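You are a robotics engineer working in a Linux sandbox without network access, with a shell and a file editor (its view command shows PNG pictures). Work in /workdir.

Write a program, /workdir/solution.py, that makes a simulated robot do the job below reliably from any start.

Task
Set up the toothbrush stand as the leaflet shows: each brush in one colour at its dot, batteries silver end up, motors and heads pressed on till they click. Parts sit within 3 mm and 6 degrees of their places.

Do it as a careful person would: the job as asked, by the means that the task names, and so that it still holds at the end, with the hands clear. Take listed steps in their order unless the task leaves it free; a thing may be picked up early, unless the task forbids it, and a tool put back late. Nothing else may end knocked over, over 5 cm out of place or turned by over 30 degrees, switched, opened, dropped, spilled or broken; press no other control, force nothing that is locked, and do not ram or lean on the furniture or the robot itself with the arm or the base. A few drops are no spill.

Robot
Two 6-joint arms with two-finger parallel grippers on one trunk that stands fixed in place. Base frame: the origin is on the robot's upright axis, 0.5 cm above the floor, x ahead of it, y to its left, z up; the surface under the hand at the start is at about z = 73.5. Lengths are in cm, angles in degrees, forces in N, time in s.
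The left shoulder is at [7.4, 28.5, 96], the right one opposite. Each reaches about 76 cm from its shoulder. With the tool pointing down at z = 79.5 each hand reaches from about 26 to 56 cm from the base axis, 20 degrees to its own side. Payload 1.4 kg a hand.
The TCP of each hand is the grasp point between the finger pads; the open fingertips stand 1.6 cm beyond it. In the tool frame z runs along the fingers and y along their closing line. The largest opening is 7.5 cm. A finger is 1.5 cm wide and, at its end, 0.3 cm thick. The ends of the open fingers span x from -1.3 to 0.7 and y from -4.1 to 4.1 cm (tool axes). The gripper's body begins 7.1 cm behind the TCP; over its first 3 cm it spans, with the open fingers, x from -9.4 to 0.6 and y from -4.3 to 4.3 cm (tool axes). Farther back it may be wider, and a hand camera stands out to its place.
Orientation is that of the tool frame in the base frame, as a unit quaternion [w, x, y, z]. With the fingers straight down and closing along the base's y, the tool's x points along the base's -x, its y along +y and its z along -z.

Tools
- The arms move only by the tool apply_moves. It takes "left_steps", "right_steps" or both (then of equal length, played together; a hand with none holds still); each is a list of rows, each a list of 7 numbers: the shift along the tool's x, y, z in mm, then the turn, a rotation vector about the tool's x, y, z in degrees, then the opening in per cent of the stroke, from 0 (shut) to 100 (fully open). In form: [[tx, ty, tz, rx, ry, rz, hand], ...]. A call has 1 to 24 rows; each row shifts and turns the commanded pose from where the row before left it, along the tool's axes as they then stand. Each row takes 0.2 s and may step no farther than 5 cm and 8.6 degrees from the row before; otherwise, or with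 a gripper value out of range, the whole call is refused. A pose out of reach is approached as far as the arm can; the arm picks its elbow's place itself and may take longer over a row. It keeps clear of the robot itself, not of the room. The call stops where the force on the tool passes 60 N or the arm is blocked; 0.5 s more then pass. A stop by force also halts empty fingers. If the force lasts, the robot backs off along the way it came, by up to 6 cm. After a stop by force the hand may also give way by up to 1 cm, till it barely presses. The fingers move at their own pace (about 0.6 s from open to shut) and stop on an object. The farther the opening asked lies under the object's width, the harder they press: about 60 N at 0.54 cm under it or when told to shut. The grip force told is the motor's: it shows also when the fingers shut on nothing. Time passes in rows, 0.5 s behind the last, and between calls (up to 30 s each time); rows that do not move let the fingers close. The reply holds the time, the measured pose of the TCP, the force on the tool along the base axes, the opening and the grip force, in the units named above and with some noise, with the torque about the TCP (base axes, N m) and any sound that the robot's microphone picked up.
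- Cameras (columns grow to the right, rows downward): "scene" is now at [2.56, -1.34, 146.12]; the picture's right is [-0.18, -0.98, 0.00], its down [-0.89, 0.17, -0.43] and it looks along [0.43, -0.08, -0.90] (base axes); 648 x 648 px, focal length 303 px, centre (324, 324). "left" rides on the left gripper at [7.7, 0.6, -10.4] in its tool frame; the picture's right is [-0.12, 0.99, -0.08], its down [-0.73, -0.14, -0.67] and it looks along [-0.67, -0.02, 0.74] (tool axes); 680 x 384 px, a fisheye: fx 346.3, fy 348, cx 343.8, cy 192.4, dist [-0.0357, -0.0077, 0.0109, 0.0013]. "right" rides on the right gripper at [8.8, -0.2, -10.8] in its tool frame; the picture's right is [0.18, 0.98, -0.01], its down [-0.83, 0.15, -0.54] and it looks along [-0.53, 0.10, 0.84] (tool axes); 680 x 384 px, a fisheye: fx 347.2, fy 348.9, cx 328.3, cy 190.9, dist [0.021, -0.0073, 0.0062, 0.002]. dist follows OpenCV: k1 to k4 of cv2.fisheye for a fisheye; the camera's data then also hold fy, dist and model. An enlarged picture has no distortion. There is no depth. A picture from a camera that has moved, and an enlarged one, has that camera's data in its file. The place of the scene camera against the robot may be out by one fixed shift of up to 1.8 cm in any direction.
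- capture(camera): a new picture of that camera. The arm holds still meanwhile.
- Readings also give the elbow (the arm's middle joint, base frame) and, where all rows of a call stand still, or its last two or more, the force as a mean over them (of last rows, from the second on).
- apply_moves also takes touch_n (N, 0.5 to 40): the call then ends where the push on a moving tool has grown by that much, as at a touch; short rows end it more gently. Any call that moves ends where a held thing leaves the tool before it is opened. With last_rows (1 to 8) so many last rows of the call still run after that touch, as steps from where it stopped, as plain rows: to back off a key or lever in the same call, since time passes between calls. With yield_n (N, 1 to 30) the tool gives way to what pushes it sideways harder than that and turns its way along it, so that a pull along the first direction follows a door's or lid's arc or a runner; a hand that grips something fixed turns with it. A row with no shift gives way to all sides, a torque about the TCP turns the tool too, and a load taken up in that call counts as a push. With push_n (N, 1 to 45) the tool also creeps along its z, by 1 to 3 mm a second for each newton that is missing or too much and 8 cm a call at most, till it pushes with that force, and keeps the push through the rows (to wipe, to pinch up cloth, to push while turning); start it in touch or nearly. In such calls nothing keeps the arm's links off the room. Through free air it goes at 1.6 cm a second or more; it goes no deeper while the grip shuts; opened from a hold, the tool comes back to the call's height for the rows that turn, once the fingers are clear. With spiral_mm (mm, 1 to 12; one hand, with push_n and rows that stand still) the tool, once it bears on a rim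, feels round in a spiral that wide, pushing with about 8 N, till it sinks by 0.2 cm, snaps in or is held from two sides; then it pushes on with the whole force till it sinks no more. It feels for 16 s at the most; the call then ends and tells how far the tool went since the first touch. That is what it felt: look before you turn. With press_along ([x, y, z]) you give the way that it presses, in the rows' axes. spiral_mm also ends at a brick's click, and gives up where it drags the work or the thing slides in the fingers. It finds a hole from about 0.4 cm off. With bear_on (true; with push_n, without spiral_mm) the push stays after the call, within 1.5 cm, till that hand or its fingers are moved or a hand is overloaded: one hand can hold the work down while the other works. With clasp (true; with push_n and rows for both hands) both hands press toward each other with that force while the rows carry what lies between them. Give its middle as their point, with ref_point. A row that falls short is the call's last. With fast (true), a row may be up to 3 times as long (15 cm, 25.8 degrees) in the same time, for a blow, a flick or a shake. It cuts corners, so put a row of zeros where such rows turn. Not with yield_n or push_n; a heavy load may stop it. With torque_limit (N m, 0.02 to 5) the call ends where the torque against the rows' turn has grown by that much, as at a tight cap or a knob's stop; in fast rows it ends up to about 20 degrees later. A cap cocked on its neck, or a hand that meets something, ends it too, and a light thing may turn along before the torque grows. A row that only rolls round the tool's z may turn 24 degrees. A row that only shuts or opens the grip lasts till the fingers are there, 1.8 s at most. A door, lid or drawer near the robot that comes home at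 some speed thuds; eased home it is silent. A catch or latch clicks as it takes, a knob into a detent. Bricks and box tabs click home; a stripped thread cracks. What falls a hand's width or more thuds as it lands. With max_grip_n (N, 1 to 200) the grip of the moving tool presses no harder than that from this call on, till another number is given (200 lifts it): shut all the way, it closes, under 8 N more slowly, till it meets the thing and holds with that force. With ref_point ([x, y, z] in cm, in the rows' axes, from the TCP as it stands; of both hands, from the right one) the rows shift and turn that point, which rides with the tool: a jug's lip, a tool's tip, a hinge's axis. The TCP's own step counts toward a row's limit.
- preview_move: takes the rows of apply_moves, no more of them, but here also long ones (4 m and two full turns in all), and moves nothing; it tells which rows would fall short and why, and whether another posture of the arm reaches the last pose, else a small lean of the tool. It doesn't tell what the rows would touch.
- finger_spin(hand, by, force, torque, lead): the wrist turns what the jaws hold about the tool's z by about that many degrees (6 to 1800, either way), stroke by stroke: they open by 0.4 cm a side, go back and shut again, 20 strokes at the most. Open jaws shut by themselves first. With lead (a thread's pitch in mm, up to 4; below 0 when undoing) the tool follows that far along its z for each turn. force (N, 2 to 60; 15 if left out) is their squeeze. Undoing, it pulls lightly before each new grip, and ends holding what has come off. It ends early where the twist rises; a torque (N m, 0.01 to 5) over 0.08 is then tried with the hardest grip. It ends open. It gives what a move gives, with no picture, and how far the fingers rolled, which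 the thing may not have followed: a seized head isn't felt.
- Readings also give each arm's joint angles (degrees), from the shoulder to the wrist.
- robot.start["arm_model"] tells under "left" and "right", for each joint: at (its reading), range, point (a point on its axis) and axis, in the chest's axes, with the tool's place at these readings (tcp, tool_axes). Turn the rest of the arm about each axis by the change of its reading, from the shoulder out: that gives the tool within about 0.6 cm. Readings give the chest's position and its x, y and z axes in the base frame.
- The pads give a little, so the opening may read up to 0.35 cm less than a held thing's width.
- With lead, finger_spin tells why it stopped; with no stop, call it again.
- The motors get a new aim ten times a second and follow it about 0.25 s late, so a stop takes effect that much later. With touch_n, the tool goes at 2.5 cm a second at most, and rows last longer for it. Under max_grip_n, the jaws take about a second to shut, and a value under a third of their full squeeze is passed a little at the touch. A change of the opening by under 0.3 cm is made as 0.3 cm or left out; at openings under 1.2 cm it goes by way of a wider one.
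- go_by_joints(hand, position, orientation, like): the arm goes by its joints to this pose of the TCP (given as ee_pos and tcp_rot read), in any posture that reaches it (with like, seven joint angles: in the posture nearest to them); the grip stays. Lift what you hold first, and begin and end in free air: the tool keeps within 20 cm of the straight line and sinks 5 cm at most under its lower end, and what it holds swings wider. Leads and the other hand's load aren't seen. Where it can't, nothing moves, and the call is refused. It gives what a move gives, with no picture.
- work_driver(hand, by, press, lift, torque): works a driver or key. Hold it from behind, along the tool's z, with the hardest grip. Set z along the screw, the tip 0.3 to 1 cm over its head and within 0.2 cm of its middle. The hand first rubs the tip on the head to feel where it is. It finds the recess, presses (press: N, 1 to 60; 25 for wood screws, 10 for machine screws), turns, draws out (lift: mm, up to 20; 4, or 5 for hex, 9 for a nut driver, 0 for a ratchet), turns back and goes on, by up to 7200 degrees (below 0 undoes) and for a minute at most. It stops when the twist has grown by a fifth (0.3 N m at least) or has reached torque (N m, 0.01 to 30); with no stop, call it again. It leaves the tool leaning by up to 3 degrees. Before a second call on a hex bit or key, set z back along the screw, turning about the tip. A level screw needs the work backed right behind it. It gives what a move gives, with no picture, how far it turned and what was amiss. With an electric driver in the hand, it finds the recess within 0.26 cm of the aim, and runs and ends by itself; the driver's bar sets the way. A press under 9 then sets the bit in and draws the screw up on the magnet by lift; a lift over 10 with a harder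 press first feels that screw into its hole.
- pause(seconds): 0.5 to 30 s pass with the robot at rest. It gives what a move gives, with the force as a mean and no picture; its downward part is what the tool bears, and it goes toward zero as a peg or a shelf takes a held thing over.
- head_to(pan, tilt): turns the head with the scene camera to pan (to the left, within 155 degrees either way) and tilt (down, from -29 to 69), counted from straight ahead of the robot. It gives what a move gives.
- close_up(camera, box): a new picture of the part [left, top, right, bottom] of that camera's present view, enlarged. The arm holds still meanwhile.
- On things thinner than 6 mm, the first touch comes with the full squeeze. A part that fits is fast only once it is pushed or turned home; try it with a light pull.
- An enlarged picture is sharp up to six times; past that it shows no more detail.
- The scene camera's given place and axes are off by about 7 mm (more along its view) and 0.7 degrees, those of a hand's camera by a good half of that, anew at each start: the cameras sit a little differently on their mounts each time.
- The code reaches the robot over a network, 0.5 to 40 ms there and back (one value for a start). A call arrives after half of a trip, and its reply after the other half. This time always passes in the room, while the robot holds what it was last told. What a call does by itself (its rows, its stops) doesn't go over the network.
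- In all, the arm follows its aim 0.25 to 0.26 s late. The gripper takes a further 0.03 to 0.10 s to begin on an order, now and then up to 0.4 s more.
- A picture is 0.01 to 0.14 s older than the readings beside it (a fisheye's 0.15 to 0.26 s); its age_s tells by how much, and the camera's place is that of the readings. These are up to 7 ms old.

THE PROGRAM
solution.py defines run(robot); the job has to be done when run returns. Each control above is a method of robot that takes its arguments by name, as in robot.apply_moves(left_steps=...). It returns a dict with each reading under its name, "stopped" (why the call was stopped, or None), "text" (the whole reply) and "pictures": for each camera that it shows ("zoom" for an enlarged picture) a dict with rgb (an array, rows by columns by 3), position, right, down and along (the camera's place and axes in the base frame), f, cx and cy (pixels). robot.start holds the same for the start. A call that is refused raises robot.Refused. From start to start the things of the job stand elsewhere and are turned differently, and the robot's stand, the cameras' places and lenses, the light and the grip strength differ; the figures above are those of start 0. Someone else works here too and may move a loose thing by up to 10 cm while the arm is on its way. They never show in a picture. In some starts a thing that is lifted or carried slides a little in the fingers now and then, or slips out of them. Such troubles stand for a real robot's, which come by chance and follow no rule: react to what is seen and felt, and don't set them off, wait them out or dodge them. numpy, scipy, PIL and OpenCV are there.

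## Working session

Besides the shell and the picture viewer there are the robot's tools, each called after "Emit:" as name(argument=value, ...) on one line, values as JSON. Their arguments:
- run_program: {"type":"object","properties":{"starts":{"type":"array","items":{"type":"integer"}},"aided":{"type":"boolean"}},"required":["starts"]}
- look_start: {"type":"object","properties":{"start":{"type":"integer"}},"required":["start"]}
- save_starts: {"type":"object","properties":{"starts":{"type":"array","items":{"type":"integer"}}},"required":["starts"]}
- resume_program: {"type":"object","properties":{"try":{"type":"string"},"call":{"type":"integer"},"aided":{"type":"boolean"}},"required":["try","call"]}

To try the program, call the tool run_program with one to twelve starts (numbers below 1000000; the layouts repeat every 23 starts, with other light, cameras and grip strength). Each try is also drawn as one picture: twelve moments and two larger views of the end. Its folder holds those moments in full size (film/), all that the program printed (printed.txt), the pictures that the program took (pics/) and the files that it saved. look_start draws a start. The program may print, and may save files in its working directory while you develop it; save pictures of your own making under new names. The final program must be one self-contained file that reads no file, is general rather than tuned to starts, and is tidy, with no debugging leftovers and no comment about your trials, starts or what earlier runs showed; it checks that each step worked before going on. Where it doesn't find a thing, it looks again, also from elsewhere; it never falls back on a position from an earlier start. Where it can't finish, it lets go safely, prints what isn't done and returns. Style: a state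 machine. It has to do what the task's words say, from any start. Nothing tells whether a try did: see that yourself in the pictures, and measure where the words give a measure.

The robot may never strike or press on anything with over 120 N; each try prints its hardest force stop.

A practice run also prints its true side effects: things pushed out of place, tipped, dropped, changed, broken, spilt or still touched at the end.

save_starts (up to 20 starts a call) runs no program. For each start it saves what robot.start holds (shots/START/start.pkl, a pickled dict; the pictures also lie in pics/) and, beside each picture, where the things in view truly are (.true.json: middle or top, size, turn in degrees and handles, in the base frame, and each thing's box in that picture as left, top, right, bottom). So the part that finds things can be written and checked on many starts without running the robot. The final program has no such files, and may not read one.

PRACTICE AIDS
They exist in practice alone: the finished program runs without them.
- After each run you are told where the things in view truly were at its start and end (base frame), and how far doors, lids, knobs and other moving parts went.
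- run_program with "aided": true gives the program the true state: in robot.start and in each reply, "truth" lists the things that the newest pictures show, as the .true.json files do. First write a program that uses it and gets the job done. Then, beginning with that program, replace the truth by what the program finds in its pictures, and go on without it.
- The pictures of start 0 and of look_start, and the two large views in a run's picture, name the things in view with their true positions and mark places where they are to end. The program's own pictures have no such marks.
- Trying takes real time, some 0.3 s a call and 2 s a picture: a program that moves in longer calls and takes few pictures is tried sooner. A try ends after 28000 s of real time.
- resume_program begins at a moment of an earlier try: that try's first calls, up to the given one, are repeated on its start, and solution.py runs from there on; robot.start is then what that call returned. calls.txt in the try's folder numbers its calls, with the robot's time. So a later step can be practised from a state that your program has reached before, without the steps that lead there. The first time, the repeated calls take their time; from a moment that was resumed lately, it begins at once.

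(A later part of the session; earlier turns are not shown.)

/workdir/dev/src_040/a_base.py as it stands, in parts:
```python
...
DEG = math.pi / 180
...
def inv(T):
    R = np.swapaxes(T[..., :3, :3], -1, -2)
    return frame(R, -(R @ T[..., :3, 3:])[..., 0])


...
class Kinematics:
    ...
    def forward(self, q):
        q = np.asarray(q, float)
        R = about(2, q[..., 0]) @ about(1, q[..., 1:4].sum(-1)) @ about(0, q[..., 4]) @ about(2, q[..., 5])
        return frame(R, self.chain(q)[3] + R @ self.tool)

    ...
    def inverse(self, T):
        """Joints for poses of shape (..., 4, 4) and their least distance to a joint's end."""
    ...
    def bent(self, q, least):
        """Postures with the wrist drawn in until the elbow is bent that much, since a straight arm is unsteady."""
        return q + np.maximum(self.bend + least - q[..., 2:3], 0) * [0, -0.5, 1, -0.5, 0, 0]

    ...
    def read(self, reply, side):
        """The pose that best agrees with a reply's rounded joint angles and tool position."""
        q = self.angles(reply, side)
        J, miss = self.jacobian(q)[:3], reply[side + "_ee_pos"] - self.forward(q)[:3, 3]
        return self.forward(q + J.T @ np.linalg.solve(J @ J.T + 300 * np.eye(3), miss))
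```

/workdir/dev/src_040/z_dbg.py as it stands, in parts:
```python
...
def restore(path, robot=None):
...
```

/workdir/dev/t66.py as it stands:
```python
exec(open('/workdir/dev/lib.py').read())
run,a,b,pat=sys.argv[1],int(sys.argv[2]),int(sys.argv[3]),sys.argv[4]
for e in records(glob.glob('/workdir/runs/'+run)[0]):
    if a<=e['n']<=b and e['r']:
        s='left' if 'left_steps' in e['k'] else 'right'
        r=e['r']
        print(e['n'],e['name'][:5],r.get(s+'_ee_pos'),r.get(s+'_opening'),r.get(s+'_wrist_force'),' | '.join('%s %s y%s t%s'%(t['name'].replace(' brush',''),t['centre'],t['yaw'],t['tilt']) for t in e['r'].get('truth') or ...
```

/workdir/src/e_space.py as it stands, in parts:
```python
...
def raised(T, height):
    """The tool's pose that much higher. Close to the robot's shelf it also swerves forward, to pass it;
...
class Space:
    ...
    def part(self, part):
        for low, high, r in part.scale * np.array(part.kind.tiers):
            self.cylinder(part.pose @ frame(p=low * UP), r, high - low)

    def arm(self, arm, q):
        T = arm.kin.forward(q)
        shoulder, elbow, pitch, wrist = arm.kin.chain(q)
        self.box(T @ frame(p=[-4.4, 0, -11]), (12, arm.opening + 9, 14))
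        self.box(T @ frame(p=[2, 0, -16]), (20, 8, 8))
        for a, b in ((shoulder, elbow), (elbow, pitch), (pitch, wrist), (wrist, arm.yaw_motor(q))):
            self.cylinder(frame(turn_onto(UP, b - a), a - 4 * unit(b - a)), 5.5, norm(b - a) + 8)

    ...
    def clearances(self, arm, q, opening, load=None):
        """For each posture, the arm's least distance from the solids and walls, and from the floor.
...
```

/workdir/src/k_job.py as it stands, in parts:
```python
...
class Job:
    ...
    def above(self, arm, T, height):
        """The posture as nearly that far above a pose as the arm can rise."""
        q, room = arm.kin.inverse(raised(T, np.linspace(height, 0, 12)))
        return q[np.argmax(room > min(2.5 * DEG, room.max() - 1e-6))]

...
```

```bash
cd /workdir && cat src/e_space.py; cat src/h_plan.py
```

```text
# -------------------------------------------------------------- free space

FAR = 3.5       # clearances over this aren't told apart
TALLEST = 12    # no loose part is taller
LEVERS = (35, 35, 28, 20, 16, 9)    # about how far (cm) each joint moves the hand in a radian


def raised(T, height):
    """The tool's pose that much higher. Close to the robot's shelf it also swerves forward, to pass it;
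    at first only along the fingers' faces."""
    x, y, z = np.moveaxis(T[..., :3, 3:], -2, 0)
    height, need = np.asarray(height)[..., None], np.maximum(24.5 - x, 0) * (np.abs(y) < 46) * (z < 90)
    along = unit(np.cross(T[..., :3, 1], UP))
    early, late = np.clip(0.7 * height, 0, np.minimum(need, 1.4)), np.clip(height - 2.0, 0, np.maximum(need - 1, 0))
    return shifted(T, height * UP + early * along * along[..., :1] ** 3 + late * heading(0))


class Walls:
    """How far off the walls are at least, for each way that the room may be turned against the robot."""

    def __init__(self, turns):
        self.ways = np.array([heading(turn + side * 90 * DEG) for side in (1, 0, -1) for turn in turns])
        self.least, self.most = np.zeros(len(self.ways)), np.full(len(self.ways), np.inf)
        self.daring = 0     # how much of the margin is given up, to get at a part

    def reach(self, centres, radii):
        return (centres @ self.ways.T + np.reshape(radii, (-1, 1))).max(-2)

    def widen(self, centres, radii):
        """Notes that some balls lie clear of the walls."""
        self.least = np.maximum(self.least, self.reach(centres, radii))

    def narrow(self, centres, radii):
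        """Notes that some balls have met something, which may be a wall."""
        reach = self.reach(centres, radii)
        self.most = np.where(reach > self.least - 5, np.minimum(self.most, reach - 2.5), self.most)

    def distances(self, centres, radii):
        return (np.minimum(self.least + 4 * self.daring, self.most) - self.reach(centres, radii)).min(-1)


class Space:
    """What an arm has to keep clear of: a floor, the walls, and boxes and cylinders."""

    def __init__(self, floor, walls, other=None):
        self.floor, self.solids, self.walls = floor, [], walls
        self.box(shifted(SHELF[0], -0.7 * UP), np.add(SHELF[1], 1.4))
        self.cylinder(frame(p=[0, 0, 60]), 4, 80)
        for y in (-30, 30):
            self.cylinder(frame(p=[6, y, 85]), 6, 14)
        if other:
            self.arm(other, other.posture)

    def box(self, foot, size):
        self.add(foot, np.array(size) / 2, False)

    def cylinder(self, foot, radius, height):
        self.add(foot, np.array([radius, radius, height / 2]), True)

    def add(self, foot, half, rounded):
        middle = foot @ frame(p=half * UP)
        self.solids.append((middle, half, rounded, np.abs(middle[:3, :3]) @ half + FAR))

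    def part(self, part):
        for low, high, r in part.scale * np.array(part.kind.tiers):
            self.cylinder(part.pose @ frame(p=low * UP), r, high - low)

    def arm(self, arm, q):
        T = arm.kin.forward(q)
        shoulder, elbow, pitch, wrist = arm.kin.chain(q)
        self.box(T @ frame(p=[-4.4, 0, -11]), (12, arm.opening + 9, 14))
        self.box(T @ frame(p=[2, 0, -16]), (20, 8, 8))
        for a, b in ((shoulder, elbow), (elbow, pitch), (pitch, wrist), (wrist, arm.yaw_motor(q))):
            self.cylinder(frame(turn_onto(UP, b - a), a - 4 * unit(b - a)), 5.5, norm(b - a) + 8)

    def distances(self, P, r):
        """How far balls, with centres P and radii r, are from the solids."""
        x, y, z = np.ascontiguousarray(P.T)
        least = np.full(len(P), FAR)
        for middle, half, rounded, reach in self.solids:
            c = middle[:3, 3]
            i = np.flatnonzero(np.abs(y - c[1]) < reach[1] + r)
            i = i[(np.abs(x[i] - c[0]) < reach[0] + r[i]) & (np.abs(z[i] - c[2]) < reach[2] + r[i])]
            if len(i):
                d = np.abs((P[i] - c) @ middle[:3, :3])
                d = np.c_[np.hypot(d[:, 0], d[:, 1]), d[:, 2]] - half[1:] if rounded else d - half
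                away = np.linalg.norm(np.maximum(d, 0), axis=1) + np.minimum(d.max(1), 0)
                least[i] = np.minimum(least[i], away - r[i])
        return least

    def clearances(self, arm, q, opening, load=None):
        """For each posture, the arm's least distance from the solids and walls, and from the floor.
        The farther from the fingertips, the less exactly its place is known."""
        (centres, radii), tool = arm.balls(q, opening, load), arm.kin.forward(q)
        sizes = radii + np.minimum(0.035 * np.linalg.norm(centres - tool[:, None, :3, 3], axis=2), 0.6)
        solids = self.distances(centres.reshape(-1, 3), sizes.ravel()).reshape(sizes.shape).min(1)
        shoulder, elbow = arm.kin.chain(q)[:2]
        camera, upper = (tool @ arm.mount)[:, :3, 3] - shoulder, unit(elbow - shoulder)
        own = np.linalg.norm(camera - np.maximum((camera * upper).sum(1), 0)[:, None] * upper, axis=1) - 7
        walls = self.walls.distances(centres[:, radii > 1], radii[radii > 1])
        return np.min([solids, own, walls], 0), (centres[..., 2] - radii).min(1) - self.floor

    def hides(self, point, eyes):
        """Whether something stands between a point and each of some eyes."""
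        line = (point + np.linspace(0.2, 0.85, 6)[:, None, None] * (eyes - point)).reshape(-1, 3)
        return self.distances(line, np.full(len(line), 0.3)).reshape(6, -1).min(0) < 0

    def clearance(self, arm, q, opening, load=None):
        return np.minimum(*self.clearances(arm, q, opening, load))

    def paces(self, arm, path):
        """How fast to take each stretch of a path. A quick arm strays from its way, so it has to have room."""
        q = np.linspace(np.vstack([arm.posture, path[:-1]]), path, 24)
        room = self.clearance(arm, q.reshape(-1, 6), *arm.bulk).reshape(24, -1).min(0)
        return np.interp(room, (2, 3.3, FAR), (0.35, 0.65, 0.85))

    def route(self, arm, goal):
        """Postures that take the arm and its load to the goal: straight up, across, and straight down."""
        start, kin, bulk, chance = arm.posture, arm.kin, arm.bulk, np.random.default_rng(1)

        def clear(q, headroom=0.0):
            solids, floor = self.clearances(arm, q, *bulk)
            return np.minimum(solids, floor - headroom)

        def nearest(T):
            return np.clip(kin.bent(kin.inverse(T)[0], 18 * DEG), kin.low + 2 * DEG, kin.high - 2 * DEG)

        def column(q):
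            qs = np.vstack([q, nearest(raised(kin.forward(q), np.arange(1, 17) * 1.5))])
            room = clear(np.vstack([qs, (qs[1:] + qs[:-1]) / 2]))
            good = np.minimum(room[1:len(qs)], room[len(qs):]) >= min(room[0] - 0.45, 0.5)
            return qs[:1 + int(np.cumprod(good).sum())]

        if clear(goal[None])[0] < -1.5:
            return None
        ends = [column(start), column(goal)]
        # An empty hand crosses above all loose things if it can, since one of them may have been moved.
        far = norm((kin.forward(goal) - arm.pose)[:2, 3]) > 4
        headroom = TALLEST - 1 if far and not arm.held else 0
        tops = np.array([end[-1] for end in ends])
        at_tops = np.maximum(clear(tops) - 0.05, [-FAR, 0.05])

        def spare(q):
            """The room beyond what is needed; close to the ends, no more is needed than there is."""
            near = (at_tops + 0.1 * np.linalg.norm((q[:, None] - tops) * LEVERS, axis=2)).min(1)
            return clear(q, height) - np.clip(near, least, need)

        for need, least, height, extra in ((3.2, 2, headroom, 20), (2, 2, headroom, 20), (2, 2, 0, 60), (2, 0.7, 0, 60),
                                           (1, 0.4, 0, 100), (0.4, -FAR, 0, 150)):
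            mix = chance.uniform(-0.3, 1.3, (extra, 1)).clip(0, 1)
            spread = chance.uniform([-14, -14, 0], [14, 14, 24], (extra, 3)) * chance.uniform(0.2, 1, (extra, 1))
            vias = nearest(shifted(kin.forward(start + mix * (goal - start)), spread))
            vias[::5, 1:5] = np.radians([-5, 90, 65, 0])
            path = cheapest_path(*ends, vias, spare)
            if path is not None:
                if least < 2 or at_tops.min() < 1: log('tight route', need, least, at_tops, [len(end) for end in ends])  #DBG
                return path
        return None


def cheapest_path(first, last, vias, room):
    """Postures from the foot of one free chain of postures to the foot of another, by any vias, keeping room >= 0."""
    nodes = np.vstack([first, last, vias])
    spots, index = nodes * LEVERS, np.arange(len(nodes))
    runs = spots - spots[:, None]
    cost = np.linalg.norm(runs, axis=2) + 1e-6
    chain = np.r_[np.zeros(len(first)), np.ones(len(last)), 2 + np.arange(len(vias))]
    known = (np.abs(index[:, None] - index) == 1) & (chain[:, None] == chain)
    free = room(nodes) >= 0
    graph = np.where(known, 0.7 * cost, (cost + 2) * (free[:, None] & free))
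    for _ in range(150):
        before = dijkstra(graph, indices=0, return_predecessors=True)[1]
        if before[len(first)] < 0:
            break
        path = [len(first)]
        while path[0]:
            path.insert(0, before[path[0]])
        for a, b in zip(path, path[1:]):
            share = np.linspace(0, 1, 3 + int(cost[a, b]))[:, None]
            rooms = np.zeros(1) if known[a, b] else room(nodes[a] + share * (nodes[b] - nodes[a]))
            if rooms.min() < -0.05:
                worst = (spots[a] + share[rooms.argmin()] * runs[a, b] - spots)[:, None]
                along = np.clip((worst * runs).sum(2) / cost ** 2, 0, 1)[..., None]
                graph[(np.linalg.norm(worst - along * runs, axis=2) < 0.5 - 1.5 * rooms.min()) & ~known] = 0
                break
            known[a, b] = True
        else:
            return nodes[path[1:]]
    return None


# ---------------------------------------------------------------- planning

PINCHES = ((-0.4, 0.3, 0), (-0.3, 0.7, 0.15), (-0.1, 1.1, 0.5), (0, 1.35, 2))   # tool x and z of a grip point, its cost
PALM = (1.5, -5.2)      # the tool x and z below which a part would meet the gripper's body
HOVER = 5.0
REGRASP_COST = 3.5
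LONGEST_LEVER = 12.0    # with a longer one the wrist is too soft to press, and the part is taken anew


class World:
    """All that is known to be on the table."""

    def __init__(self, stand, walls):
        self.stand, self.stand_lost, self.walls, self.leaflet, self.holder = stand, False, walls, [], []
        self.parts = [Part(kind, colour) for colour, kinds in KINDS_OF.items() for kind in kinds
                      for _ in range(3 if kind is BATTERY else 1)]
        self.marks = []     # points where the table has been seen to bear something

    @property
    def table(self):
        return self.stand.pose[2, 3]

    def standing(self, but=None):
        """The parts whose places are known, and that no hand holds."""
        return [p for p in self.parts if p.state not in ("missing", "held") and p is not but]

    def column(self, socket):
        """The parts that have been put on one socket, from the bottom up."""
        return sorted((p for p in self.parts if p.socket == socket and p.state in ("placed", "home")),
                      key=lambda p: p.kind.seat)

    def summit(self, socket):
        """The top of a socket, or of what stands on it."""
        x, _, _, top = RINGS[socket]
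        return [self.stand.point([x, ROW_Y, top]), *(p.point(p.kind.length * UP) for p in self.column(socket))][-1]

    def sockets_for(self, part):
        if part.kind is BATTERY:
            return [i for i in range(3) if [p.kind for p in self.column(i)] == [HANDLE]]
        if part.colour not in COLOURS:
            return [3 if part.kind is BEAKER else 4]
        socket = self.stand.colours.index(part.colour)
        below = [p for p in self.column(socket) if p.state == "home"]
        return [socket] if len(below) == (HANDLE, BATTERY, MOTOR, HEAD).index(part.kind) else []

    def home(self, part, socket):
        """The part's pose once it is home."""
        foot = self.stand.point([RINGS[socket][0], ROW_Y, part.kind.seat])
        for below in self.column(socket):
            if below.kind is not BATTERY and below is not part:
                foot = below.point((part.kind.seat - below.kind.seat) * UP)
        return frame(self.stand.pose[:3, :3], foot)

    def off_home(self, part):
        """How far a part is shifted and turned from home, leaving out any spin that doesn't show."""
        home = self.home(part, part.socket)
        tilt = turn_onto(home[:3, 2], part.axis)
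        spin, period = bearing(home[:3, :3].T @ tilt.T @ part.pose[:3, 0]), part.kind.period * DEG
        return np.r_[(part.pose - home)[:3, 3], rotvec(tilt)[:2], period and (spin + period / 2) % period - period / 2]

    def doubt_clicks(self):
        """Something has come unclipped, so each brush has to be pressed together again."""
        for top in (p for socket in range(3) for p in self.column(socket)[-1:] if p.kind.tight):
            top.state, top.clicked, top.presses = "placed", False, 1

    def move_stand(self, pose):
        """Takes the stand, with all that is on it, to have been pushed to about that pose."""
        before = self.stand.pose
        self.stand.pose, self.stand_lost = frame(about(2, bearing(pose[:3, 0])), [*pose[:2, 3], self.table]), False
        for part in self.standing():
            if part.state != "loose":
                part.pose = self.stand.pose @ inv(before) @ part.pose

    def refind_stand(self, view):
        """If a view shows the stand, takes it to be there."""
        merit, found = find_stand(view)
        log('refind', merit, found and found.pose[:3, 3])  #DBG
        if merit > 10:
            found.pose[:3, 3], found.scale = view.on_level(view.project(found.pose[:3, 3]), self.table), self.stand.scale
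            Fit().loosen(found, leeway([2, 2, 1e-3], [1e-3, 1e-3, 4])).watch([view], [found]).solve(WIDE_STAGES)
            self.move_stand(found.pose)

    def space(self, other=None, but=None):
        stand, space = self.stand, Space(self.table, self.walls, other)
        space.box(stand.pose, stand.scale * np.array([30, 9.5, PLATE_TOP]))
        for x, _, outer, top in RINGS:
            space.cylinder(frame(p=stand.point([x, ROW_Y, 0])), stand.scale * outer, stand.scale * top)
        for part in self.standing(but):
            space.part(part)
        for spot in self.holder:
            space.cylinder(frame(p=[*spot[:2], self.table]), 4, 2.2)
        for sheet in self.leaflet:
            width = sheet.scale + 1.5 - self.walls.daring
            space.box(sheet.pose @ frame(p=[8, 0, 0]), (16, width, LEAFLET_SLANT * sheet.scale + 1))
        return space

    def spots(self, part):
        """Places on the table with room to set the part down, spread over the middle."""
        grid = np.array(list(itertools.product(range(24, 62, 2), range(-42, 43, 2))), float)
        inside = (np.c_[grid, np.ones(len(grid))] @ ConvexHull(self.marks).equations.T).max(1) < -1
        points = np.c_[grid, np.full(len(grid), self.table + 1)]
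        room = self.space(but=part).distances(points, np.full(len(grid), 7.0)) + 7
        for spot in self.holder:
            room = np.minimum(room, np.linalg.norm(grid - spot[:2], axis=1) - 9)
        chosen = []
        for i in np.argsort(np.abs(grid[:, 1]) / 12 - room):
            if inside[i] and room[i] > 3 + part.kind.radius and all(norm(grid[i] - c) > 7 for c in chosen):
                chosen.append(grid[i])
        return [np.r_[c, self.table] for c in chosen[:20]]


@dataclass
class Grasps:
    """Ways to hold a part. Those of one group are the same hold, since the part looks the same from them."""
    tool: np.ndarray    # the tool's poses in the part's axes
    pinch: np.ndarray   # the grip points in the tool's axes
    width: np.ndarray
    cost: np.ndarray
    group: np.ndarray

    @classmethod
    def every(cls, part, grips):
        kind, skin, rows, groups = part.kind, part.skin(), [], {}
        for (height, width, cost, spins), (x, z, price), angle in itertools.product(grips, PINCHES, range(-140, 141, 5)):
            if width < 1 and (z < 1 or abs(angle) > 45):    # on a shaft the fingertips have to stay above the shoulder
                continue
            if z > 1.2 and (part.upright or kind.radius > 1):   # the very tips are for thin parts that lie flat
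                continue
            if part.upright and kind.length - height > HOVER:   # the hand would have to hover beside the part
                price += 5
            centre = part.scale * np.array([0, -0.35 if kind is HEAD and spins == (0, 180) else 0, height])
            spins = np.array(spins or range(0, 360, 10))
            tools = frame(leaning(spins * DEG, angle * DEG), centre) @ frame(p=[-x, 0, -z])
            if (apply(inv(tools[0]), skin)[:, ::2] < PALM).all(1).any():
                continue
            for spin, tool in zip(spins, tools):
                group = groups.setdefault((height, z, angle, spin % kind.period if kind.period else 0), len(groups))
                rows.append((tool, (x, 0, z), part.scale * width, cost + price + abs(angle - 8) / 30, group))
        return cls(*map(np.array, zip(*rows)))

    @classmethod
    def like(cls, part, hold, pinch, width):
        turns = frame(about(2, np.arange(0, 360, part.kind.period or 5) * DEG))
        n = len(turns)
        return cls(turns @ inv(hold), np.tile(pinch, (n, 1)), np.full(n, width), np.zeros(n), np.zeros(n, int))

    def rate(self, arm, space, pose, lift, fine=False):
        """What it costs an arm to hold the part at a pose, and to rise from there, for each grasp."""
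        T = pose @ self.tool
        q, room = arm.kin.inverse(T)
        high, room_above = arm.kin.inverse(raised(T, lift))
        room = np.minimum(room, room_above + 2 * DEG)
        from_above = (np.abs(T[:, 2, 1]) < 0.4) & (T[:, 2, 2] < 0.1)
        ok = np.flatnonzero(from_above & (room > 3 * DEG) & (np.abs(q[:, 0]) < 125 * DEG))
        elbow = q[:, 2].copy()
        if fine:
            elbow[ok] = arm.joints_for(shifted(T[ok], 1.5 * UP))[:, 2]
        costs, stretch = np.full(len(T), np.inf), (34 if fine else 24) * DEG / np.maximum(elbow - arm.kin.bend, 4 * DEG)
        for width in np.unique(self.width[ok]):
            i = ok[self.width[ok] == width]
            solids, floor = space.clearances(arm, q[i], min(width + 1.0, FULL_OPENING))
            if fine:
                solids = np.minimum(solids, space.clearances(arm, q[i], width - 0.2)[0])
            near = T[i, 0, 3] < 42      # to the robot's shelf and the other hand
            if near.any():
                overhead = space.clearances(arm, high[i[near]], min(width + 2.0, FULL_OPENING))[0]
                solids[near] = np.minimum(solids[near], overhead)
            cost = (0.5 / np.maximum(solids, 0.05) + 0.12 / np.maximum(floor, 0.02) + (7 * DEG / room[i]) ** 2
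                    + 0.6 * q[i, 4] ** 2 + 0.08 * q[i, 5] ** 2 + stretch[i] ** 3
                    + 2.5 * space.hides(apply(pose, 2.5 * UP), (T[i] @ arm.mount)[:, :3, 3])
                    + 1.5 * (fine and ~arm.sees(shifted(T[i], lift * UP), pose[:3, 3])))
            costs[i] = np.where((solids > 0.1) & (floor > 0.08), cost, np.inf)
        return costs

    def best(self, costs):
        """For each grasp the least cost in its group."""
        least = np.full(self.group.max() + 1, np.inf)
        np.minimum.at(least, self.group, costs)
        return least[self.group]


@dataclass
class Transfer:
    """One arm takes a part and sets it down: at its place on the stand if socket is given, else on the table."""
    cost: float
    part: Part
    arm: Arm
    grasp: np.ndarray       # the tool in the part's axes, when it takes the part
    pinch: np.ndarray
    width: float
    goal: np.ndarray        # the part's pose when it is set down
    socket: object
    skew: float             # how far the fingers swing a lying part round as they shut
    pecks: int = 0          # how often it has met the rim
    unsure: object = None   # the level direction in which its place was seen least well

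    @property
    def start(self):
        """The tool's pose when it takes the part."""
        return self.part.swung(self.skew) @ self.grasp

    @property
    def span(self):
        """The least opening that fits around the part then."""
        return (self.width + self.part.kind.flare + 2.5 * abs(math.sin(self.skew))) / math.cos(self.skew)


class Planner:
    """Finds the cheapest next leg for one part. If a hand holds the part, last is the leg that is under way."""

    def __init__(self, world, part, arms, last):
        self.world, self.part, self.skew = world, part, 0.0
        self.spaces = {arm: world.space(but=part) for arm in arms}
        for arm, space in self.spaces.items():
            space.arm(arm.other, arm.other.rest)
        self.first = self.every = Grasps.every(part, part.state == "placed" and part.kind.pressing or part.kind.grips)
        if part.state == "held":
            self.first = Grasps.like(part, last.arm.hold, last.pinch, last.width)
            self.takes = {last.arm: self.first.cost}
        else:
            tries = [(self.every, skew * DEG) for skew in (0, 20, -20, 35, -35)]
            tries += [(Grasps.every(part, [end]), 0.0) for end in part.kind.ends]
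            for self.first, self.skew in tries[:1] if part.upright else tries:
                self.takes = {arm: self.rate(self.first, arm, part.swung(self.skew), HOVER, part.state == "placed")
                              + self.first.cost for arm in arms}
                if np.isfinite(list(self.takes.values())).any():
                    break
            if last:
                turned = np.linalg.norm((part.pose @ self.first.tool - last.arm.pose)[:, :3, :3], axis=(1, 2))
                self.takes[last.arm] -= 0.8 * np.exp(-(turned / 0.3) ** 2)

    def rate(self, grasps, arm, pose, lift, fine=False):
        costs = grasps.rate(arm, self.spaces[arm], pose, lift, fine)
        if fine and self.part.kind.tight:
            costs += 12 * np.minimum(wrist_lever(arm, pose @ grasps.tool, pose[:3, 3]) / LONGEST_LEVER, 1) ** 6
        for failed in self.part.failures:
            for weight, sizes in ((2, [0.7, 0.7, 0.7, 12]), (1, [9, 9, 9, 2.5])):     # turned alike, or at the same spot
                costs += weight * np.exp(-np.linalg.norm((pose @ grasps.tool - failed) / sizes, axis=(1, 2)) ** 2)
        return costs

    def transfer(self, cost, arm, i, goal, socket):
        first, part = self.first, self.part
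        return Transfer(cost, part, arm, first.tool[i], first.pinch[i], first.width[i], goal, socket, self.skew)

    def legs(self, pose, socket, lift, then=0.0):
        """For each arm that can, its best way to set the part down at a pose, if what follows costs that much."""
        first, found = self.first, []
        for arm, take in self.takes.items():
            if np.isfinite(take.min() + then):
                put = self.rate(first, arm, pose, lift, socket is not None)
                costs = take + first.best(put) + then
                i = costs.argmin()
                j = np.where(first.group == first.group[i], put, np.inf).argmin()
                found.append(self.transfer(costs[i], arm, i, pose @ first.tool[j] @ inv(first.tool[i]), socket))
        return [leg for leg in found if np.isfinite(leg.cost)]

    def rests(self, may_lie):
        """Poses in which the part can be left on the table, the upright ones first."""
        part, spots, period = self.part, self.world.spots(self.part), self.part.kind.period or 1
        poses = [frame(about(2, a * DEG), spot) for spot in spots for a in range(0, period, 45)]
        flat = lying(part, part.scale * part.kind.radius * UP, 0)
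        if part.state == "loose" and not part.upright and part.kind.period:     # it stays on the face that it lies on
            flat = shifted(part.pose, part.scale * part.kind.radius * UP - part.point(part.kind.patch * UP))
        return poses + [frame(about(2, a * DEG), spot) @ flat for spot in spots * may_lie for a in range(0, 360, 30)]

    def amend(self):
        """The best hold on a part that is at its place, to turn it right or press it on."""
        part = self.part
        return cheapest(self.transfer(take.min(), arm, take.argmin(), part.pose, part.socket)
                        for arm, take in self.takes.items())

    def homeward(self):
        """The leg that takes the part home or, if that is cheaper, to where it can be taken anew."""
        world, part, every = self.world, self.part, self.every
        homes = {s: shifted(world.home(part, s), part.scale * part.kind.drop * UP) for s in world.sockets_for(part)}
        lift = part.kind.entry - part.kind.drop + 2.5
        found = [leg for socket, pose in homes.items() for leg in self.legs(pose, socket, lift)]
        detour = REGRASP_COST / min(part.kind.radius, 1)    # slim parts tip over more easily
        least = min(take.min() for take in self.takes.values())
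        if homes and min([leg.cost for leg in found] + [np.inf]) > least + detour + 2:
            puts = {arm: [self.rate(every, arm, pose, lift, True) for pose in homes.values()] for arm in self.spaces}
            onward = {arm: every.cost + every.best(np.min(puts[arm], 0)) for arm in puts}   # to get it home from each hold
            for pose in self.rests(not part.upright) if np.isfinite(list(onward.values())).any() else ():
                rates = {arm: self.rate(every, arm, pose, HOVER) for arm in onward}
                then = detour + min((rates[arm] + onward[arm]).min() for arm in onward)
                onward = {arm: np.minimum(onward[arm], every.cost + every.best(rates[arm]) + then) for arm in onward}
                if least + then < min([leg.cost for leg in found] + [np.inf]):
                    found += self.legs(pose, None, HOVER, then)
        return cheapest(found)

    def aside(self, shun=None):
        """The leg that leaves the part on the table, well away from the point to be shunned; upright if it can."""
        for may_lie in (False, True):
            poses = [pose for pose in self.rests(may_lie) if shun is None or norm(pose[:3, 3] - shun) > 16]
            leg = cheapest([leg for pose in poses for leg in self.legs(pose, None, HOVER)])
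            if leg:
                return leg
        return None


def wrist_lever(arm, T, point):
    """The lever about the wrist of an upright force at a point, with the tool at T."""
    return np.linalg.norm((arm.kin.chain(arm.kin.inverse(T)[0])[2] - point)[..., :2], axis=-1)


def cheapest(legs):
    return min((leg for leg in legs if np.isfinite(leg.cost)), key=lambda leg: leg.cost, default=None)
```

```bash
cd /workdir && sed -n 971,1025p runs/044_start1032/log.txt | cut -c1-150; python3 dev/t66.py 044_start1032 855 863 'tube' | cut -c1-200; sed -n 1078,1112p runs/044_start1032/log.txt | cut -c1-150;  python3 dev/t66.py 044_start1032 120 133 'stand|blue brush handle' | cut -c1-200
```

```text
[843] leg tube right cost 6.32 g 10.00 0.30 skew 0.00 None [28.    2.   73.64]
[843] == APPROACH tube t=1271 real=1428 MB=237/274
[849] loose tube 0.72 0.96 [ 0.02 -0.08 -0.04 -0.08 -0.21  0.32]
[849] == GRASP tube t=1292 real=1440 MB=237/274
[852] poise 2 [3, 4] [ 0.11 -0.  ] 0.51 fold 43.10
[853] dipped [0.24 0.05 0.43] 1.81 [ 0.09  0.03 -0.07]
[854] dipped [ 0.05 -0.06 -0.22] 1.56 [0.77 0.03 0.05]
[855] moved before picture 0.04
[855] loose tube 0.69 0.95 [-0.08  0.22 -0.06  0.13 -0.09  0.06]
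[855] grasp miss [ 0.21  0.19 -0.2 ] gap 4.93
[857] poise 2 [3, 4] [-0.03 -0.05] -0.06 fold 43.15
[859] closed 1.32 1.33 7.70
[860] == CARRY tube t=1306 real=1449 MB=237/274
[862] REPLY stopped in row 12 (right hand): the held thing left the tool; the commanded pose is now the measured one ['heard: thud', 'stopped in row 1
[862] TROUBLE stopped in row 12 (right hand): the held thing left the tool; the commanded pose is now the measured one
[862] == RECOVER tube t=1315 real=1457 MB=237/274
[868] == CHOOSE tube t=1322 real=1460 MB=237/274
[868] == SEARCH tube t=1322 real=1460 MB=237/274
[873] creep 7.50 [-0.01  0.3  -0.23  0.06  0.01 -0.01] [-0.27  0.86 -0.82 -0.64 -1.11 -0.43]
[885] census tube 0.25 [15.94 -6.48 75.01] False True
[885] tight route 3.20 2 [3.45 0.95] [17, 17]
[888] creep 7.50 [-0.   0.  -0.  -0.   0.   0.1] [ 0.35 -1.05  0.91  0.57 -0.62  0.78]
[889] census tube 0.25 [15.94 -6.48 75.01] False True
[889] == CHOOSE tube t=1359 real=1481 MB=237/274
[889] leg tube right cost 21.50 g 80.00 1.10 skew -0.35 None [ 34.95 -21.83  75.03]
[889] == APPROACH tube t=1359 real=1505 MB=237/274
[889] tight route 0.40 -3.50 [0.96 0.05] [17, 1]
[891] tight route 0.40 -3.50 [0.1  3.45] [1, 17]
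[894] ends 0.53 0.96
[894] loose tube 0.20 0.86 [ 12.2    4.53   0.3   -7.6  -18.13 176.52]
[894] tight route 0.40 -3.50 [3.45 0.1 ] [17, 1]
[896] == CHOOSE tube t=1392 real=1521 MB=237/274
[896] leg tube right cost 22.36 g -120.00 1.10 skew 0.35 None [ 39.86 -26.08  75.96]
[896] == APPROACH tube t=1392 real=1544 MB=237/274
[896] tight route 0.40 -3.50 [0.1  3.45] [1, 17]
[900] loose tube 0.88 0.96 [-0.18 -0.1   0.11  7.5   2.07  1.2 ]
[900] == GRASP tube t=1419 real=1558 MB=237/274
[907] poise 6 [3, 4] [-0.05 -0.1 ] 1.20 fold 80.46
[908] dipped [-0.06 -0.11  0.11] 1.61 [2.37 0.04 0.06]
[909] moved before picture 0.04
[909] loose tube 0.87 0.98 [-0.11  0.35  0.06 -1.5   0.4   2.42]
[909] grasp miss [-0.19  0.25 -0.07] gap 7.50
[913] poise 4 [3, 4] [0.03 0.01] 0.00 fold 80.34
[915] closed 2.81 2.98 12.20
[916] == CARRY tube t=1441 real=1572 MB=237/274
[916] TROUBLE there is no free way for the arm
[916] == RECOVER tube t=1441 real=1572 MB=237/274
[919] == CHOOSE tube t=1446 real=1577 MB=237/274
[919] leg tube right cost 13.05 g -122.22 1.10 skew 0.00 None [ 37.12 -33.41  75.02]
[919] == CARRY tube t=1446 real=1590 MB=237/274
[925] watch 2 1.00 0.37 54.00
[927] held tube [0.52 0.41 0.43 0.46] [-0.58 -0.02  0.37 -1.12  1.77  0.94]
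[927] == SET_DOWN tube t=1474 real=1625 MB=237/274
[929] set down [-0.25  0.01 -0.5  -0.03  0.75 -0.16]
[929] == RELEASE tube t=1484 real=1633 MB=237/274
855 close None None None teal toothpaste tube [52.0, -12.0, 79.1] y155.0 t0
856 apply [51.54, -11.35, 82.38] 4.97 [2.7, 0.8, 0.1] teal toothpaste tube [52.0, -12.0, 79.1] y155.0 t0
857 apply [51.41, -11.38, 82.38] 4.97 [-0.7, -0.1, -0.9] teal toothpaste tube [52.0, -12.0, 79.1] y155.0 t0
858 apply [51.4, -11.35, 82.37] 2.35 [-1.6, 0.5, -1.0] teal toothpaste tube [52.0, -12.0, 79.1] y155.0 t0
859 apply [51.39, -11.33, 82.37] 1.32 [-1.0, -1.4, -0.2] teal toothpaste tube [52.0, -11.9, 79.1] y155.0 t0
860 apply [51.35, -11.39, 84.97] 1.32 [-1.2, -0.8, -3.6] teal toothpaste tube [51.9, -12.0, 81.5] y155.0 t1
861 apply [36.07, 3.69, 108.24] 1.32 [5.0, 6.4, 4.2] teal toothpaste tube [36.8, 4.2, 104.7] y-115.0 t15
862 apply [27.91, 2.11, 92.91] 0.0 [2.3, 0.5, 1.5] teal toothpaste tube [18.4, -6.0, 74.6] y-72.0 t100
863 go_by [28.0, 2.1, 92.95] 0.0 [-0.5, -0.4, -0.4] teal toothpaste tube [18.4, -6.0, 74.6] y-72.0 t100
[974] leg tube right cost 9.95 g -55.00 1.10 skew 0.00 4 [41.38  7.59 75.11]
[974] == APPROACH tube t=1549 real=1704 MB=230/274
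[979] loose tube 0.50 0.99 [ 0.08  0.16  0.21  4.97 -8.75  2.48]
[979] == GRASP tube t=1561 real=1710 MB=230/274
[982] poise 2 [3, 4] [-0.07  0.  ] 1.07 fold 143.17
[983] dipped [0.01 0.13 0.14] 1.05 [ 2.11 -0.02 -0.01]
[984] loose tube 0.73 0.85 [ 0.12  0.05  0.   -5.33  9.   -1.6 ]
[984] grasp miss [0.02 0.01 0.19] gap 4.58
[987] poise 3 [3, 4] [0.07 0.06] 0.41 fold 143.15
[988] dipped [0.22 0.1  0.18] 1.09 [ 0.66  0.02 -0.09]
[989] creep 3.98 [-0.18  0.06  0.01  0.1   0.01 -0.  ] [ 0.18  1.04 -0.08 -0.11  0.02  0.02]
[990] closed 2.83 2.98 10.60
[991] == CARRY tube t=1578 real=1720 MB=230/274
[991] TROUBLE there is no free way for the arm
[991] == RECOVER tube t=1578 real=1724 MB=230/274
[994] == CHOOSE tube t=1585 real=1730 MB=230/274
[994] leg tube right cost 5.02 g -54.64 1.10 skew 0.00 4 [41.38  7.59 75.11]
[994] == CARRY tube t=1585 real=1730 MB=230/274
[994] TROUBLE there is no free way for the arm
[994] == RECOVER tube t=1585 real=1733 MB=230/274
[997] == CHOOSE tube t=1592 real=1737 MB=230/274
[997] leg tube right cost 8.02 g -54.64 1.10 skew 0.00 4 [41.38  7.59 75.11]
[997] == CARRY tube t=1592 real=1752 MB=230/274
[997] TROUBLE there is no free way for the arm
[997] == RECOVER tube t=1592 real=1754 MB=230/274
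[1000] == CHOOSE tube t=1612 real=1766 MB=230/274
[1000] leg tube right cost 11.02 g -54.64 1.10 skew 0.00 4 [41.38  7.59 75.11]
[1000] == CARRY tube t=1612 real=1780 MB=230/274
[1000] TROUBLE there is no free way for the arm
[1000] == RECOVER tube t=1612 real=1782 MB=230/274
[1003] == CHOOSE tube t=1632 real=1796 MB=230/274
[1003] leg tube right cost 12.96 g -54.64 1.10 skew 0.00 None [33.12 17.41 75.02]
[1003] == CARRY tube t=1632 real=1811 MB=230/274
[1011] moved before picture 0.04
[1011] watch 2 1.00 0.80 32.00
120 apply [35.89, -7.5, 83.78] 2.38 [-0.2, -0.9, -0.2] toothbrush stand [37.9, -3.6, 75.6] y69.0 t0 | blue handle [36.4, -7.7, 81.9] y133.0 t1
121 apply [35.74, -7.55, 83.74] 2.38 [-0.2, 0.4, -0.8] toothbrush stand [37.9, -3.6, 75.6] y69.0 t0 | blue handle [36.3, -7.7, 81.8] y133.0 t1
122 close None None None toothbrush stand [37.9, -3.6, 75.6] y69.0 t0 | blue handle [36.3, -7.7, 81.8] y133.0 t1
123 close None None None toothbrush stand [37.9, -3.6, 75.6] y69.0 t0 | blue handle [36.3, -7.7, 81.8] y133.0 t1
124 apply [35.85, -7.47, 83.76] 2.38 [-0.1, 1.0, -0.3] toothbrush stand [37.9, -3.6, 75.6] y69.0 t0 | blue handle [36.3, -7.7, 81.8] y133.0 t1
125 apply [35.89, -7.44, 83.76] 2.38 [0.0, 0.1, -0.4] toothbrush stand [37.9, -3.6, 75.6] y69.0 t0 | blue handle [36.4, -7.7, 81.8] y133.0 t1
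126 close None None None toothbrush stand [37.9, -3.6, 75.6] y69.0 t0 | blue handle [36.4, -7.7, 81.8] y133.0 t1
127 close None None None toothbrush stand [37.9, -3.6, 75.6] y69.0 t0 | blue handle [36.4, -7.7, 81.8] y133.0 t1
128 apply [35.71, -7.21, 82.31] 2.38 [-0.6, 1.0, 2.4] toothbrush stand [37.9, -3.6, 75.6] y69.0 t0 | blue handle [36.2, -7.4, 80.5] y133.0 t0
129 close None None None toothbrush stand [37.9, -3.6, 75.6] y69.0 t0 | blue handle [36.2, -7.4, 80.5] y133.0 t0
130 close None None None toothbrush stand [37.9, -3.6, 75.6] y69.0 t0 | blue handle [36.2, -7.4, 80.5] y133.0 t0
131 apply [35.93, -7.49, 80.3] 2.38 [-1.1, 0.6, 5.0] toothbrush stand [38.1, -3.9, 75.6] y70.0 t0 | blue handle [36.4, -7.7, 78.5] y133.0 t2
132 apply [35.9, -7.53, 80.39] 2.38 [-0.6, 1.0, 1.7] toothbrush stand [38.1, -3.9, 75.6] y70.0 t0 | blue handle [36.4, -7.7, 78.5] y133.0 t2
133 apply [35.94, -7.5, 80.39] 5.28 [0.6, 0.1, -0.3] toothbrush stand [38.1, -3.9, 75.6] y70.0 t0 | blue handle [36.5, -7.8, 78.5] y133.0 t0
```

```bash
cd /workdir && sed -n 85,201p src/c_parts.py; cat > dev/t108.py <<'EOF'
exec(open('/workdir/dev/lib.py').read())
job=restore('/workdir/runs/044_start1032/ck/ck_991.pkl')
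leg=job.leg; arm=leg.arm; part=leg.part
print(job.state,np.degrees(arm.posture))
T=leg.goal@inv(arm.hold); h=part.kind.entry-part.kind.drop+3
space=job.world.space(arm.other)
for hh in (0,h,h+3,h-.7,h-1.5):
    q=job.above(arm,T,hh)
    print(hh,np.degrees(q),arm.kin.forward(q)[:3,3],space.clearances(arm,q[None],*arm.bulk),space.clearances(arm,q[None],arm.opening))
kin=arm.kin
def nearest(T): return np.clip(kin.bent(kin.inverse(T)[0], 18 * DEG), kin.low + 2 * DEG, kin.high - 2 * DEG)
for q in (arm.posture,job.above(arm,T,h)):
    qs = np.vstack([q, nearest(raised(kin.forward(q), np.arange(1, 17) * 1.5))])
    print(np.c_[np.degrees(qs),kin.forward(qs)[:,:3,3],np.array(space.clearances(arm,qs,*arm.bulk)).T][:12])
EOF
python3 dev/t108.py
```

```text
    drop: float = 0.0   # how far short of home the fingers have to let it go
    tight: float = 0.0  # how far short of home it stays until it is pressed and clicks
    pressing: tuple = ()    # where it is better held for that, if it has to be taken anew
    ends: tuple = ()        # where else it may be held, if it lies too far off
    flare: float = 0.0  # how much wider than at a grip it may be further up

    @property
    def length(self):
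        return self.tiers[-1][1]

    @property
    def radius(self):
        return self.tiers[0][2]


HANDLE = Kind("handle", handle_shapes, ((0, 6.2, 1.35), (6.2, 7.2, 1.07)), 3.5,
              ((5.0, 2.7, 0, None),), 30, 1.6, 2.6)
BATTERY = Kind("battery", battery_shapes, ((0, 5.05, 0.71),), 1.8,
               ((4.2, 1.44, 0, None),), 25, 4.95, 3.85, drop=1.35)
MOTOR = Kind("motor", motor_shapes, ((0, 4.6, 1.35), (4.6, 5.6, 1.15), (5.6, 7.2, 0.3)), 2.7,
             ((2.6, 2.7, 0, None),), 60, 7.79, 1.01, tight=0.2, pressing=((6.35, 0.48, 0, None),),
             ends=((0.8, 2.7, 0, None), (6.35, 0.48, 0, None)))
HEAD = Kind("head", head_shapes, ((0, 2.6, 0.72), (2.6, 5.0, 0.5), (5.0, 6.36, 0.85)), 2.0,
            ((5.7, 1.31, 0, (0, 180)), (5.7, 1.31, 0.5, (90, 270)), (1.4, 1.43, 4, None)), 60, 13.4, 1.6,
            period=360, tight=1.2)
TUBE = Kind("tube", tube_shapes, ((0, 2.1, 1.5), (2.1, 7.0, 1.95), (7.0, 11.6, 2.3)), 6.8,
            ((9.2, 1.45, 0, (0, 180)), (7.5, 4.2, 2.5, (90, 270)), (3.4, 3.25, 4, None)), 12, 1.6, 1.4,
            period=180, flare=0.4)
BEAKER = Kind("beaker", beaker_shapes, ((0, 4.3, 2.55), (4.3, 8.6, 2.85)), 4.5,
              ((7.6, 5.69, 0, None),), 25, 1.6, 1.2)
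STEPS = ((HANDLE,), (BATTERY,), (MOTOR,), (HEAD,), (TUBE, BEAKER))
KINDS_OF = {**{c: (HANDLE, MOTOR, HEAD) for c in COLOURS}, "black": (BATTERY,), "teal": (TUBE,), "yellow": (BEAKER,)}


class Part(Body):
    """A part of the set. Its state is "missing", "loose", "held", "placed" (at its place) or "home"."""

    def __init__(self, kind, colour, pose=None, scale=1.0):
        super().__init__(kind.shapes(colour), pose, scale)
        self.kind, self.colour, self.state = kind, colour, "missing"
        self.socket, self.clicked = None, False
        self.sought = self.legs = self.presses = 0
        self.failures = []      # the tool's poses at the tries that went wrong

    def __str__(self):
        return self.kind.name if self.colour not in COLOURS else f"{self.colour} {self.kind.name}"

    @property
    def axis(self):
        return self.pose[:3, 2]

    @property
    def middle(self):
        return self.point(self.kind.length / 2 * UP)

    @property
    def upright(self):
        return self.axis[2] > 0.9

    def swung(self, angle, height=None):
        """Its pose when turned on the table about a spot on its axis, or else the one where it is held."""
        pivot = self.point((height or self.kind.grips[0][0]) * UP)
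        return frame(about(2, angle), pivot) @ frame(p=-pivot) @ self.pose

    def lost(self):
        """Notes that the part isn't where it was thought to be, and returns that trouble."""
        self.sought *= self.state == "missing"
        self.state, self.socket, self.clicked = "missing", None, False
        return Trouble(f"the {self} isn't where it was")

    def skin(self):
        """Points all over the part, in its own axes."""
        return self.scale * np.vstack([oval(r, r, h, 6 if r < 1 else 10) for low, high, r in self.kind.tiers
                                       for h in np.linspace(low, high, 2 + int((high - low) / 3))])


FINGERTIPS = np.array([0, 0, 1.6])


def finger_shapes(opening):
    tip = [(0.53, 0, 1.6), (0.53, 0.28, 1.6), (-0.7, 0, 1.6), (-0.7, 0.28, 1.6)]
    kink = [(0.5, 0, -0.92), (0.5, 0.73, -0.92), (-2.45, -0.03, -0.92), (-2.45, 0.44, -0.92)]
    root = [(0.65, 0.3, -5.4), (0.65, 2.43, -5.4), (-6.5, 0.53, -3.6), (-6.5, 1.2, -3.6), (-6.5, 0.3, -5.4)]
    return [Hull([(x, side * (opening / 2 + t), z) for x, t, z in piece], "robot")
            for side in (1, -1) for piece in (tip + kink, kink + root)]


def palm_shapes(opening):
    half = opening / 2 + 3.6
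    outline = ((1.2, -5.0), (1.2, -10), (-9.5, -10), (-9.5, -3.3))
    return [Hull([(x, y, z) for x, z in outline for y in (-half, half)], "robot")]


def rod(a, b, r):
    length = norm(b - a)
    return Lathe([(0, -r, "robot"), (r, -r, "robot"), (r, length + r, "robot"), (0, length + r, "robot")],
                 frame(turn_onto(UP, b - a), a))


SHELF = frame(p=[2, 0, 79.5]), (28, 86, 5.7)    # the plate that carries the arms: its underside and size
TRUNK = [Body([Hull(corners(*SHELF[1]), "robot")], SHELF[0]), Body([rod(85 * UP, 135 * UP, 3.5)], np.eye(4))]


def hand_balls(opening):
    """Balls (x, y, z, radius) in the tool's axes that fill the fingers, the gripper and its camera."""
    balls = []
    for z, back, front_t, back_t, count in ((1.45, -0.75, 0.3, 0.3, 3), (0.6, -1.4, 0.46, 0.36, 3),
                                            (-0.3, -2.0, 0.62, 0.42, 4), (-1.3, -3.0, 0.9, 0.6, 5),
                                            (-2.4, -4.7, 1.3, 0.9, 5), (-3.7, -6.5, 1.8, 1.3, 5),
                                            (-5.7, -9.4, 2.5, 3.3, 6)):
        for s in np.linspace(0, 1, count):
            r = (front_t + s * (back_t - front_t)) / 2
            x = (0.58 - front_t / 2) * (1 - s) + (back + back_t / 2) * s
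            balls += [(x, side * (opening / 2 + r), z, r) for side in (1, -1)]
    balls += [(x, y, -8.6, 1.9) for x in (-0.9, -4.4, -7.9) for y in (-3.2, 0, 3.2)]
    balls += [(-4.4, 0, -12, 3.3), (-4.4, 0, -16.6, 3.5), (1, 0, -13, 1.2), (3.5, 0, -13, 1.2), (6, 0, -13, 1.2)]
    return np.array(balls)
State.CARRY [ 16.49   9.8  154.8  -11.58  39.81  70.23]
0 [ 65.99  66.47  71.75  36.67  54.48 -96.27] [40.5   7.91 78.87] (array([-0.68]), array([0.56])) (array([0.9]), array([0.56]))
4.4 [ 65.99  60.55  72.43  41.91  54.48 -96.27] [40.5   7.91 83.27] (array([1.7]), array([4.96])) (array([1.81]), array([4.96]))
7.4 [ 65.99  57.06  71.77  46.05  54.48 -96.27] [40.5   7.91 86.27] (array([-0.18]), array([7.96])) (array([-0.18]), array([7.96]))
3.7 [ 65.99  61.43  72.45  41.    54.48 -96.27] [40.5   7.91 82.57] (array([1.53]), array([4.26])) (array([1.81]), array([4.26]))
2.9000000000000004 [ 65.99  62.47  72.42  40.    54.48 -96.27] [40.5   7.91 81.77] (array([1.48]), array([3.46])) (array([1.81]), array([3.46]))
[[ 16.49   9.8  154.8  -11.58  39.81  70.23  34.79 -29.28  79.     3.5    1.23]
 [ 16.49   5.45 153.84  -6.26  39.81  70.23  34.79 -29.28  80.5    3.5    2.73]
 [ 16.49   1.45 152.6   -1.02  39.81  70.23  34.79 -29.28  82.     3.5    4.23]
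 [ 16.49  -2.15 151.1    4.08  39.81  70.23  34.79 -29.28  83.5    3.5    5.73]
 [ 16.49  -5.36 149.37   9.02  39.81  70.23  34.79 -29.28  85.     3.5    7.23]
 [ 16.49  -8.17 147.42  13.77  39.81  70.23  34.79 -29.28  86.5    3.5    8.73]
 [ 16.49 -10.59 145.27  18.34  39.81  70.23  34.79 -29.28  88.     3.5   10.23]
 [ 16.49 -12.64 142.94  22.72  39.81  70.23  34.79 -29.28  89.5    3.5   11.73]
 [ 16.49 -14.35 140.45  26.93  39.81  70.23  34.79 -29.28  91.     3.11  13.23]
 [ 16.49 -15.74 137.8   30.96  39.81  70.23  34.79 -29.28  92.5    2.7   14.73]
 [ 16.49 -16.83 135.    34.85  39.81  70.23  34.79 -29.28  94.     2.38  16.23]
 [ 16.49 -17.64 132.07  38.6   39.81  70.23  34.79 -29.28  95.5    2.15  17.73]]
[[ 65.99  60.55  72.43  41.91  54.48 -96.27  40.5    7.91  83.27   1.7    4.96]
 [ 65.99  58.75  72.21  43.92  54.48 -96.27  40.5    7.91  84.77   1.19   6.46]
 [ 65.99  57.06  71.77  46.05  54.48 -96.27  40.5    7.91  86.27  -0.18   7.96]
 [ 65.99  55.5   71.1   48.29  54.48 -96.27  40.5    7.91  87.77  -1.43   9.46]
 [ 65.99  54.06  70.18  50.64  54.48 -96.27  40.5    7.91  89.27  -2.4   10.96]
 [ 65.99  52.77  69.03  53.09  54.48 -96.27  40.5    7.91  90.77  -2.66  12.46]
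 [ 65.99  51.61  67.61  55.66  54.48 -96.27  40.5    7.91  92.27  -2.29  13.96]
 [ 65.99  50.62  65.93  58.34  54.48 -96.27  40.5    7.91  93.77  -1.91  15.46]
 [ 65.99  49.79  63.96  61.14  54.48 -96.27  40.5    7.91  95.27  -1.52  16.96]
 [ 65.99  49.16  61.66  64.07  54.48 -96.27  40.5    7.91  96.77  -1.14  18.46]
 [ 65.99  48.72  59.01  67.15  54.48 -96.27  40.5    7.91  98.27  -0.75  19.96]
 [ 65.99  48.53  55.95  70.41  54.48 -96.27  40.5    7.91  99.77  -0.36  21.46]]
```

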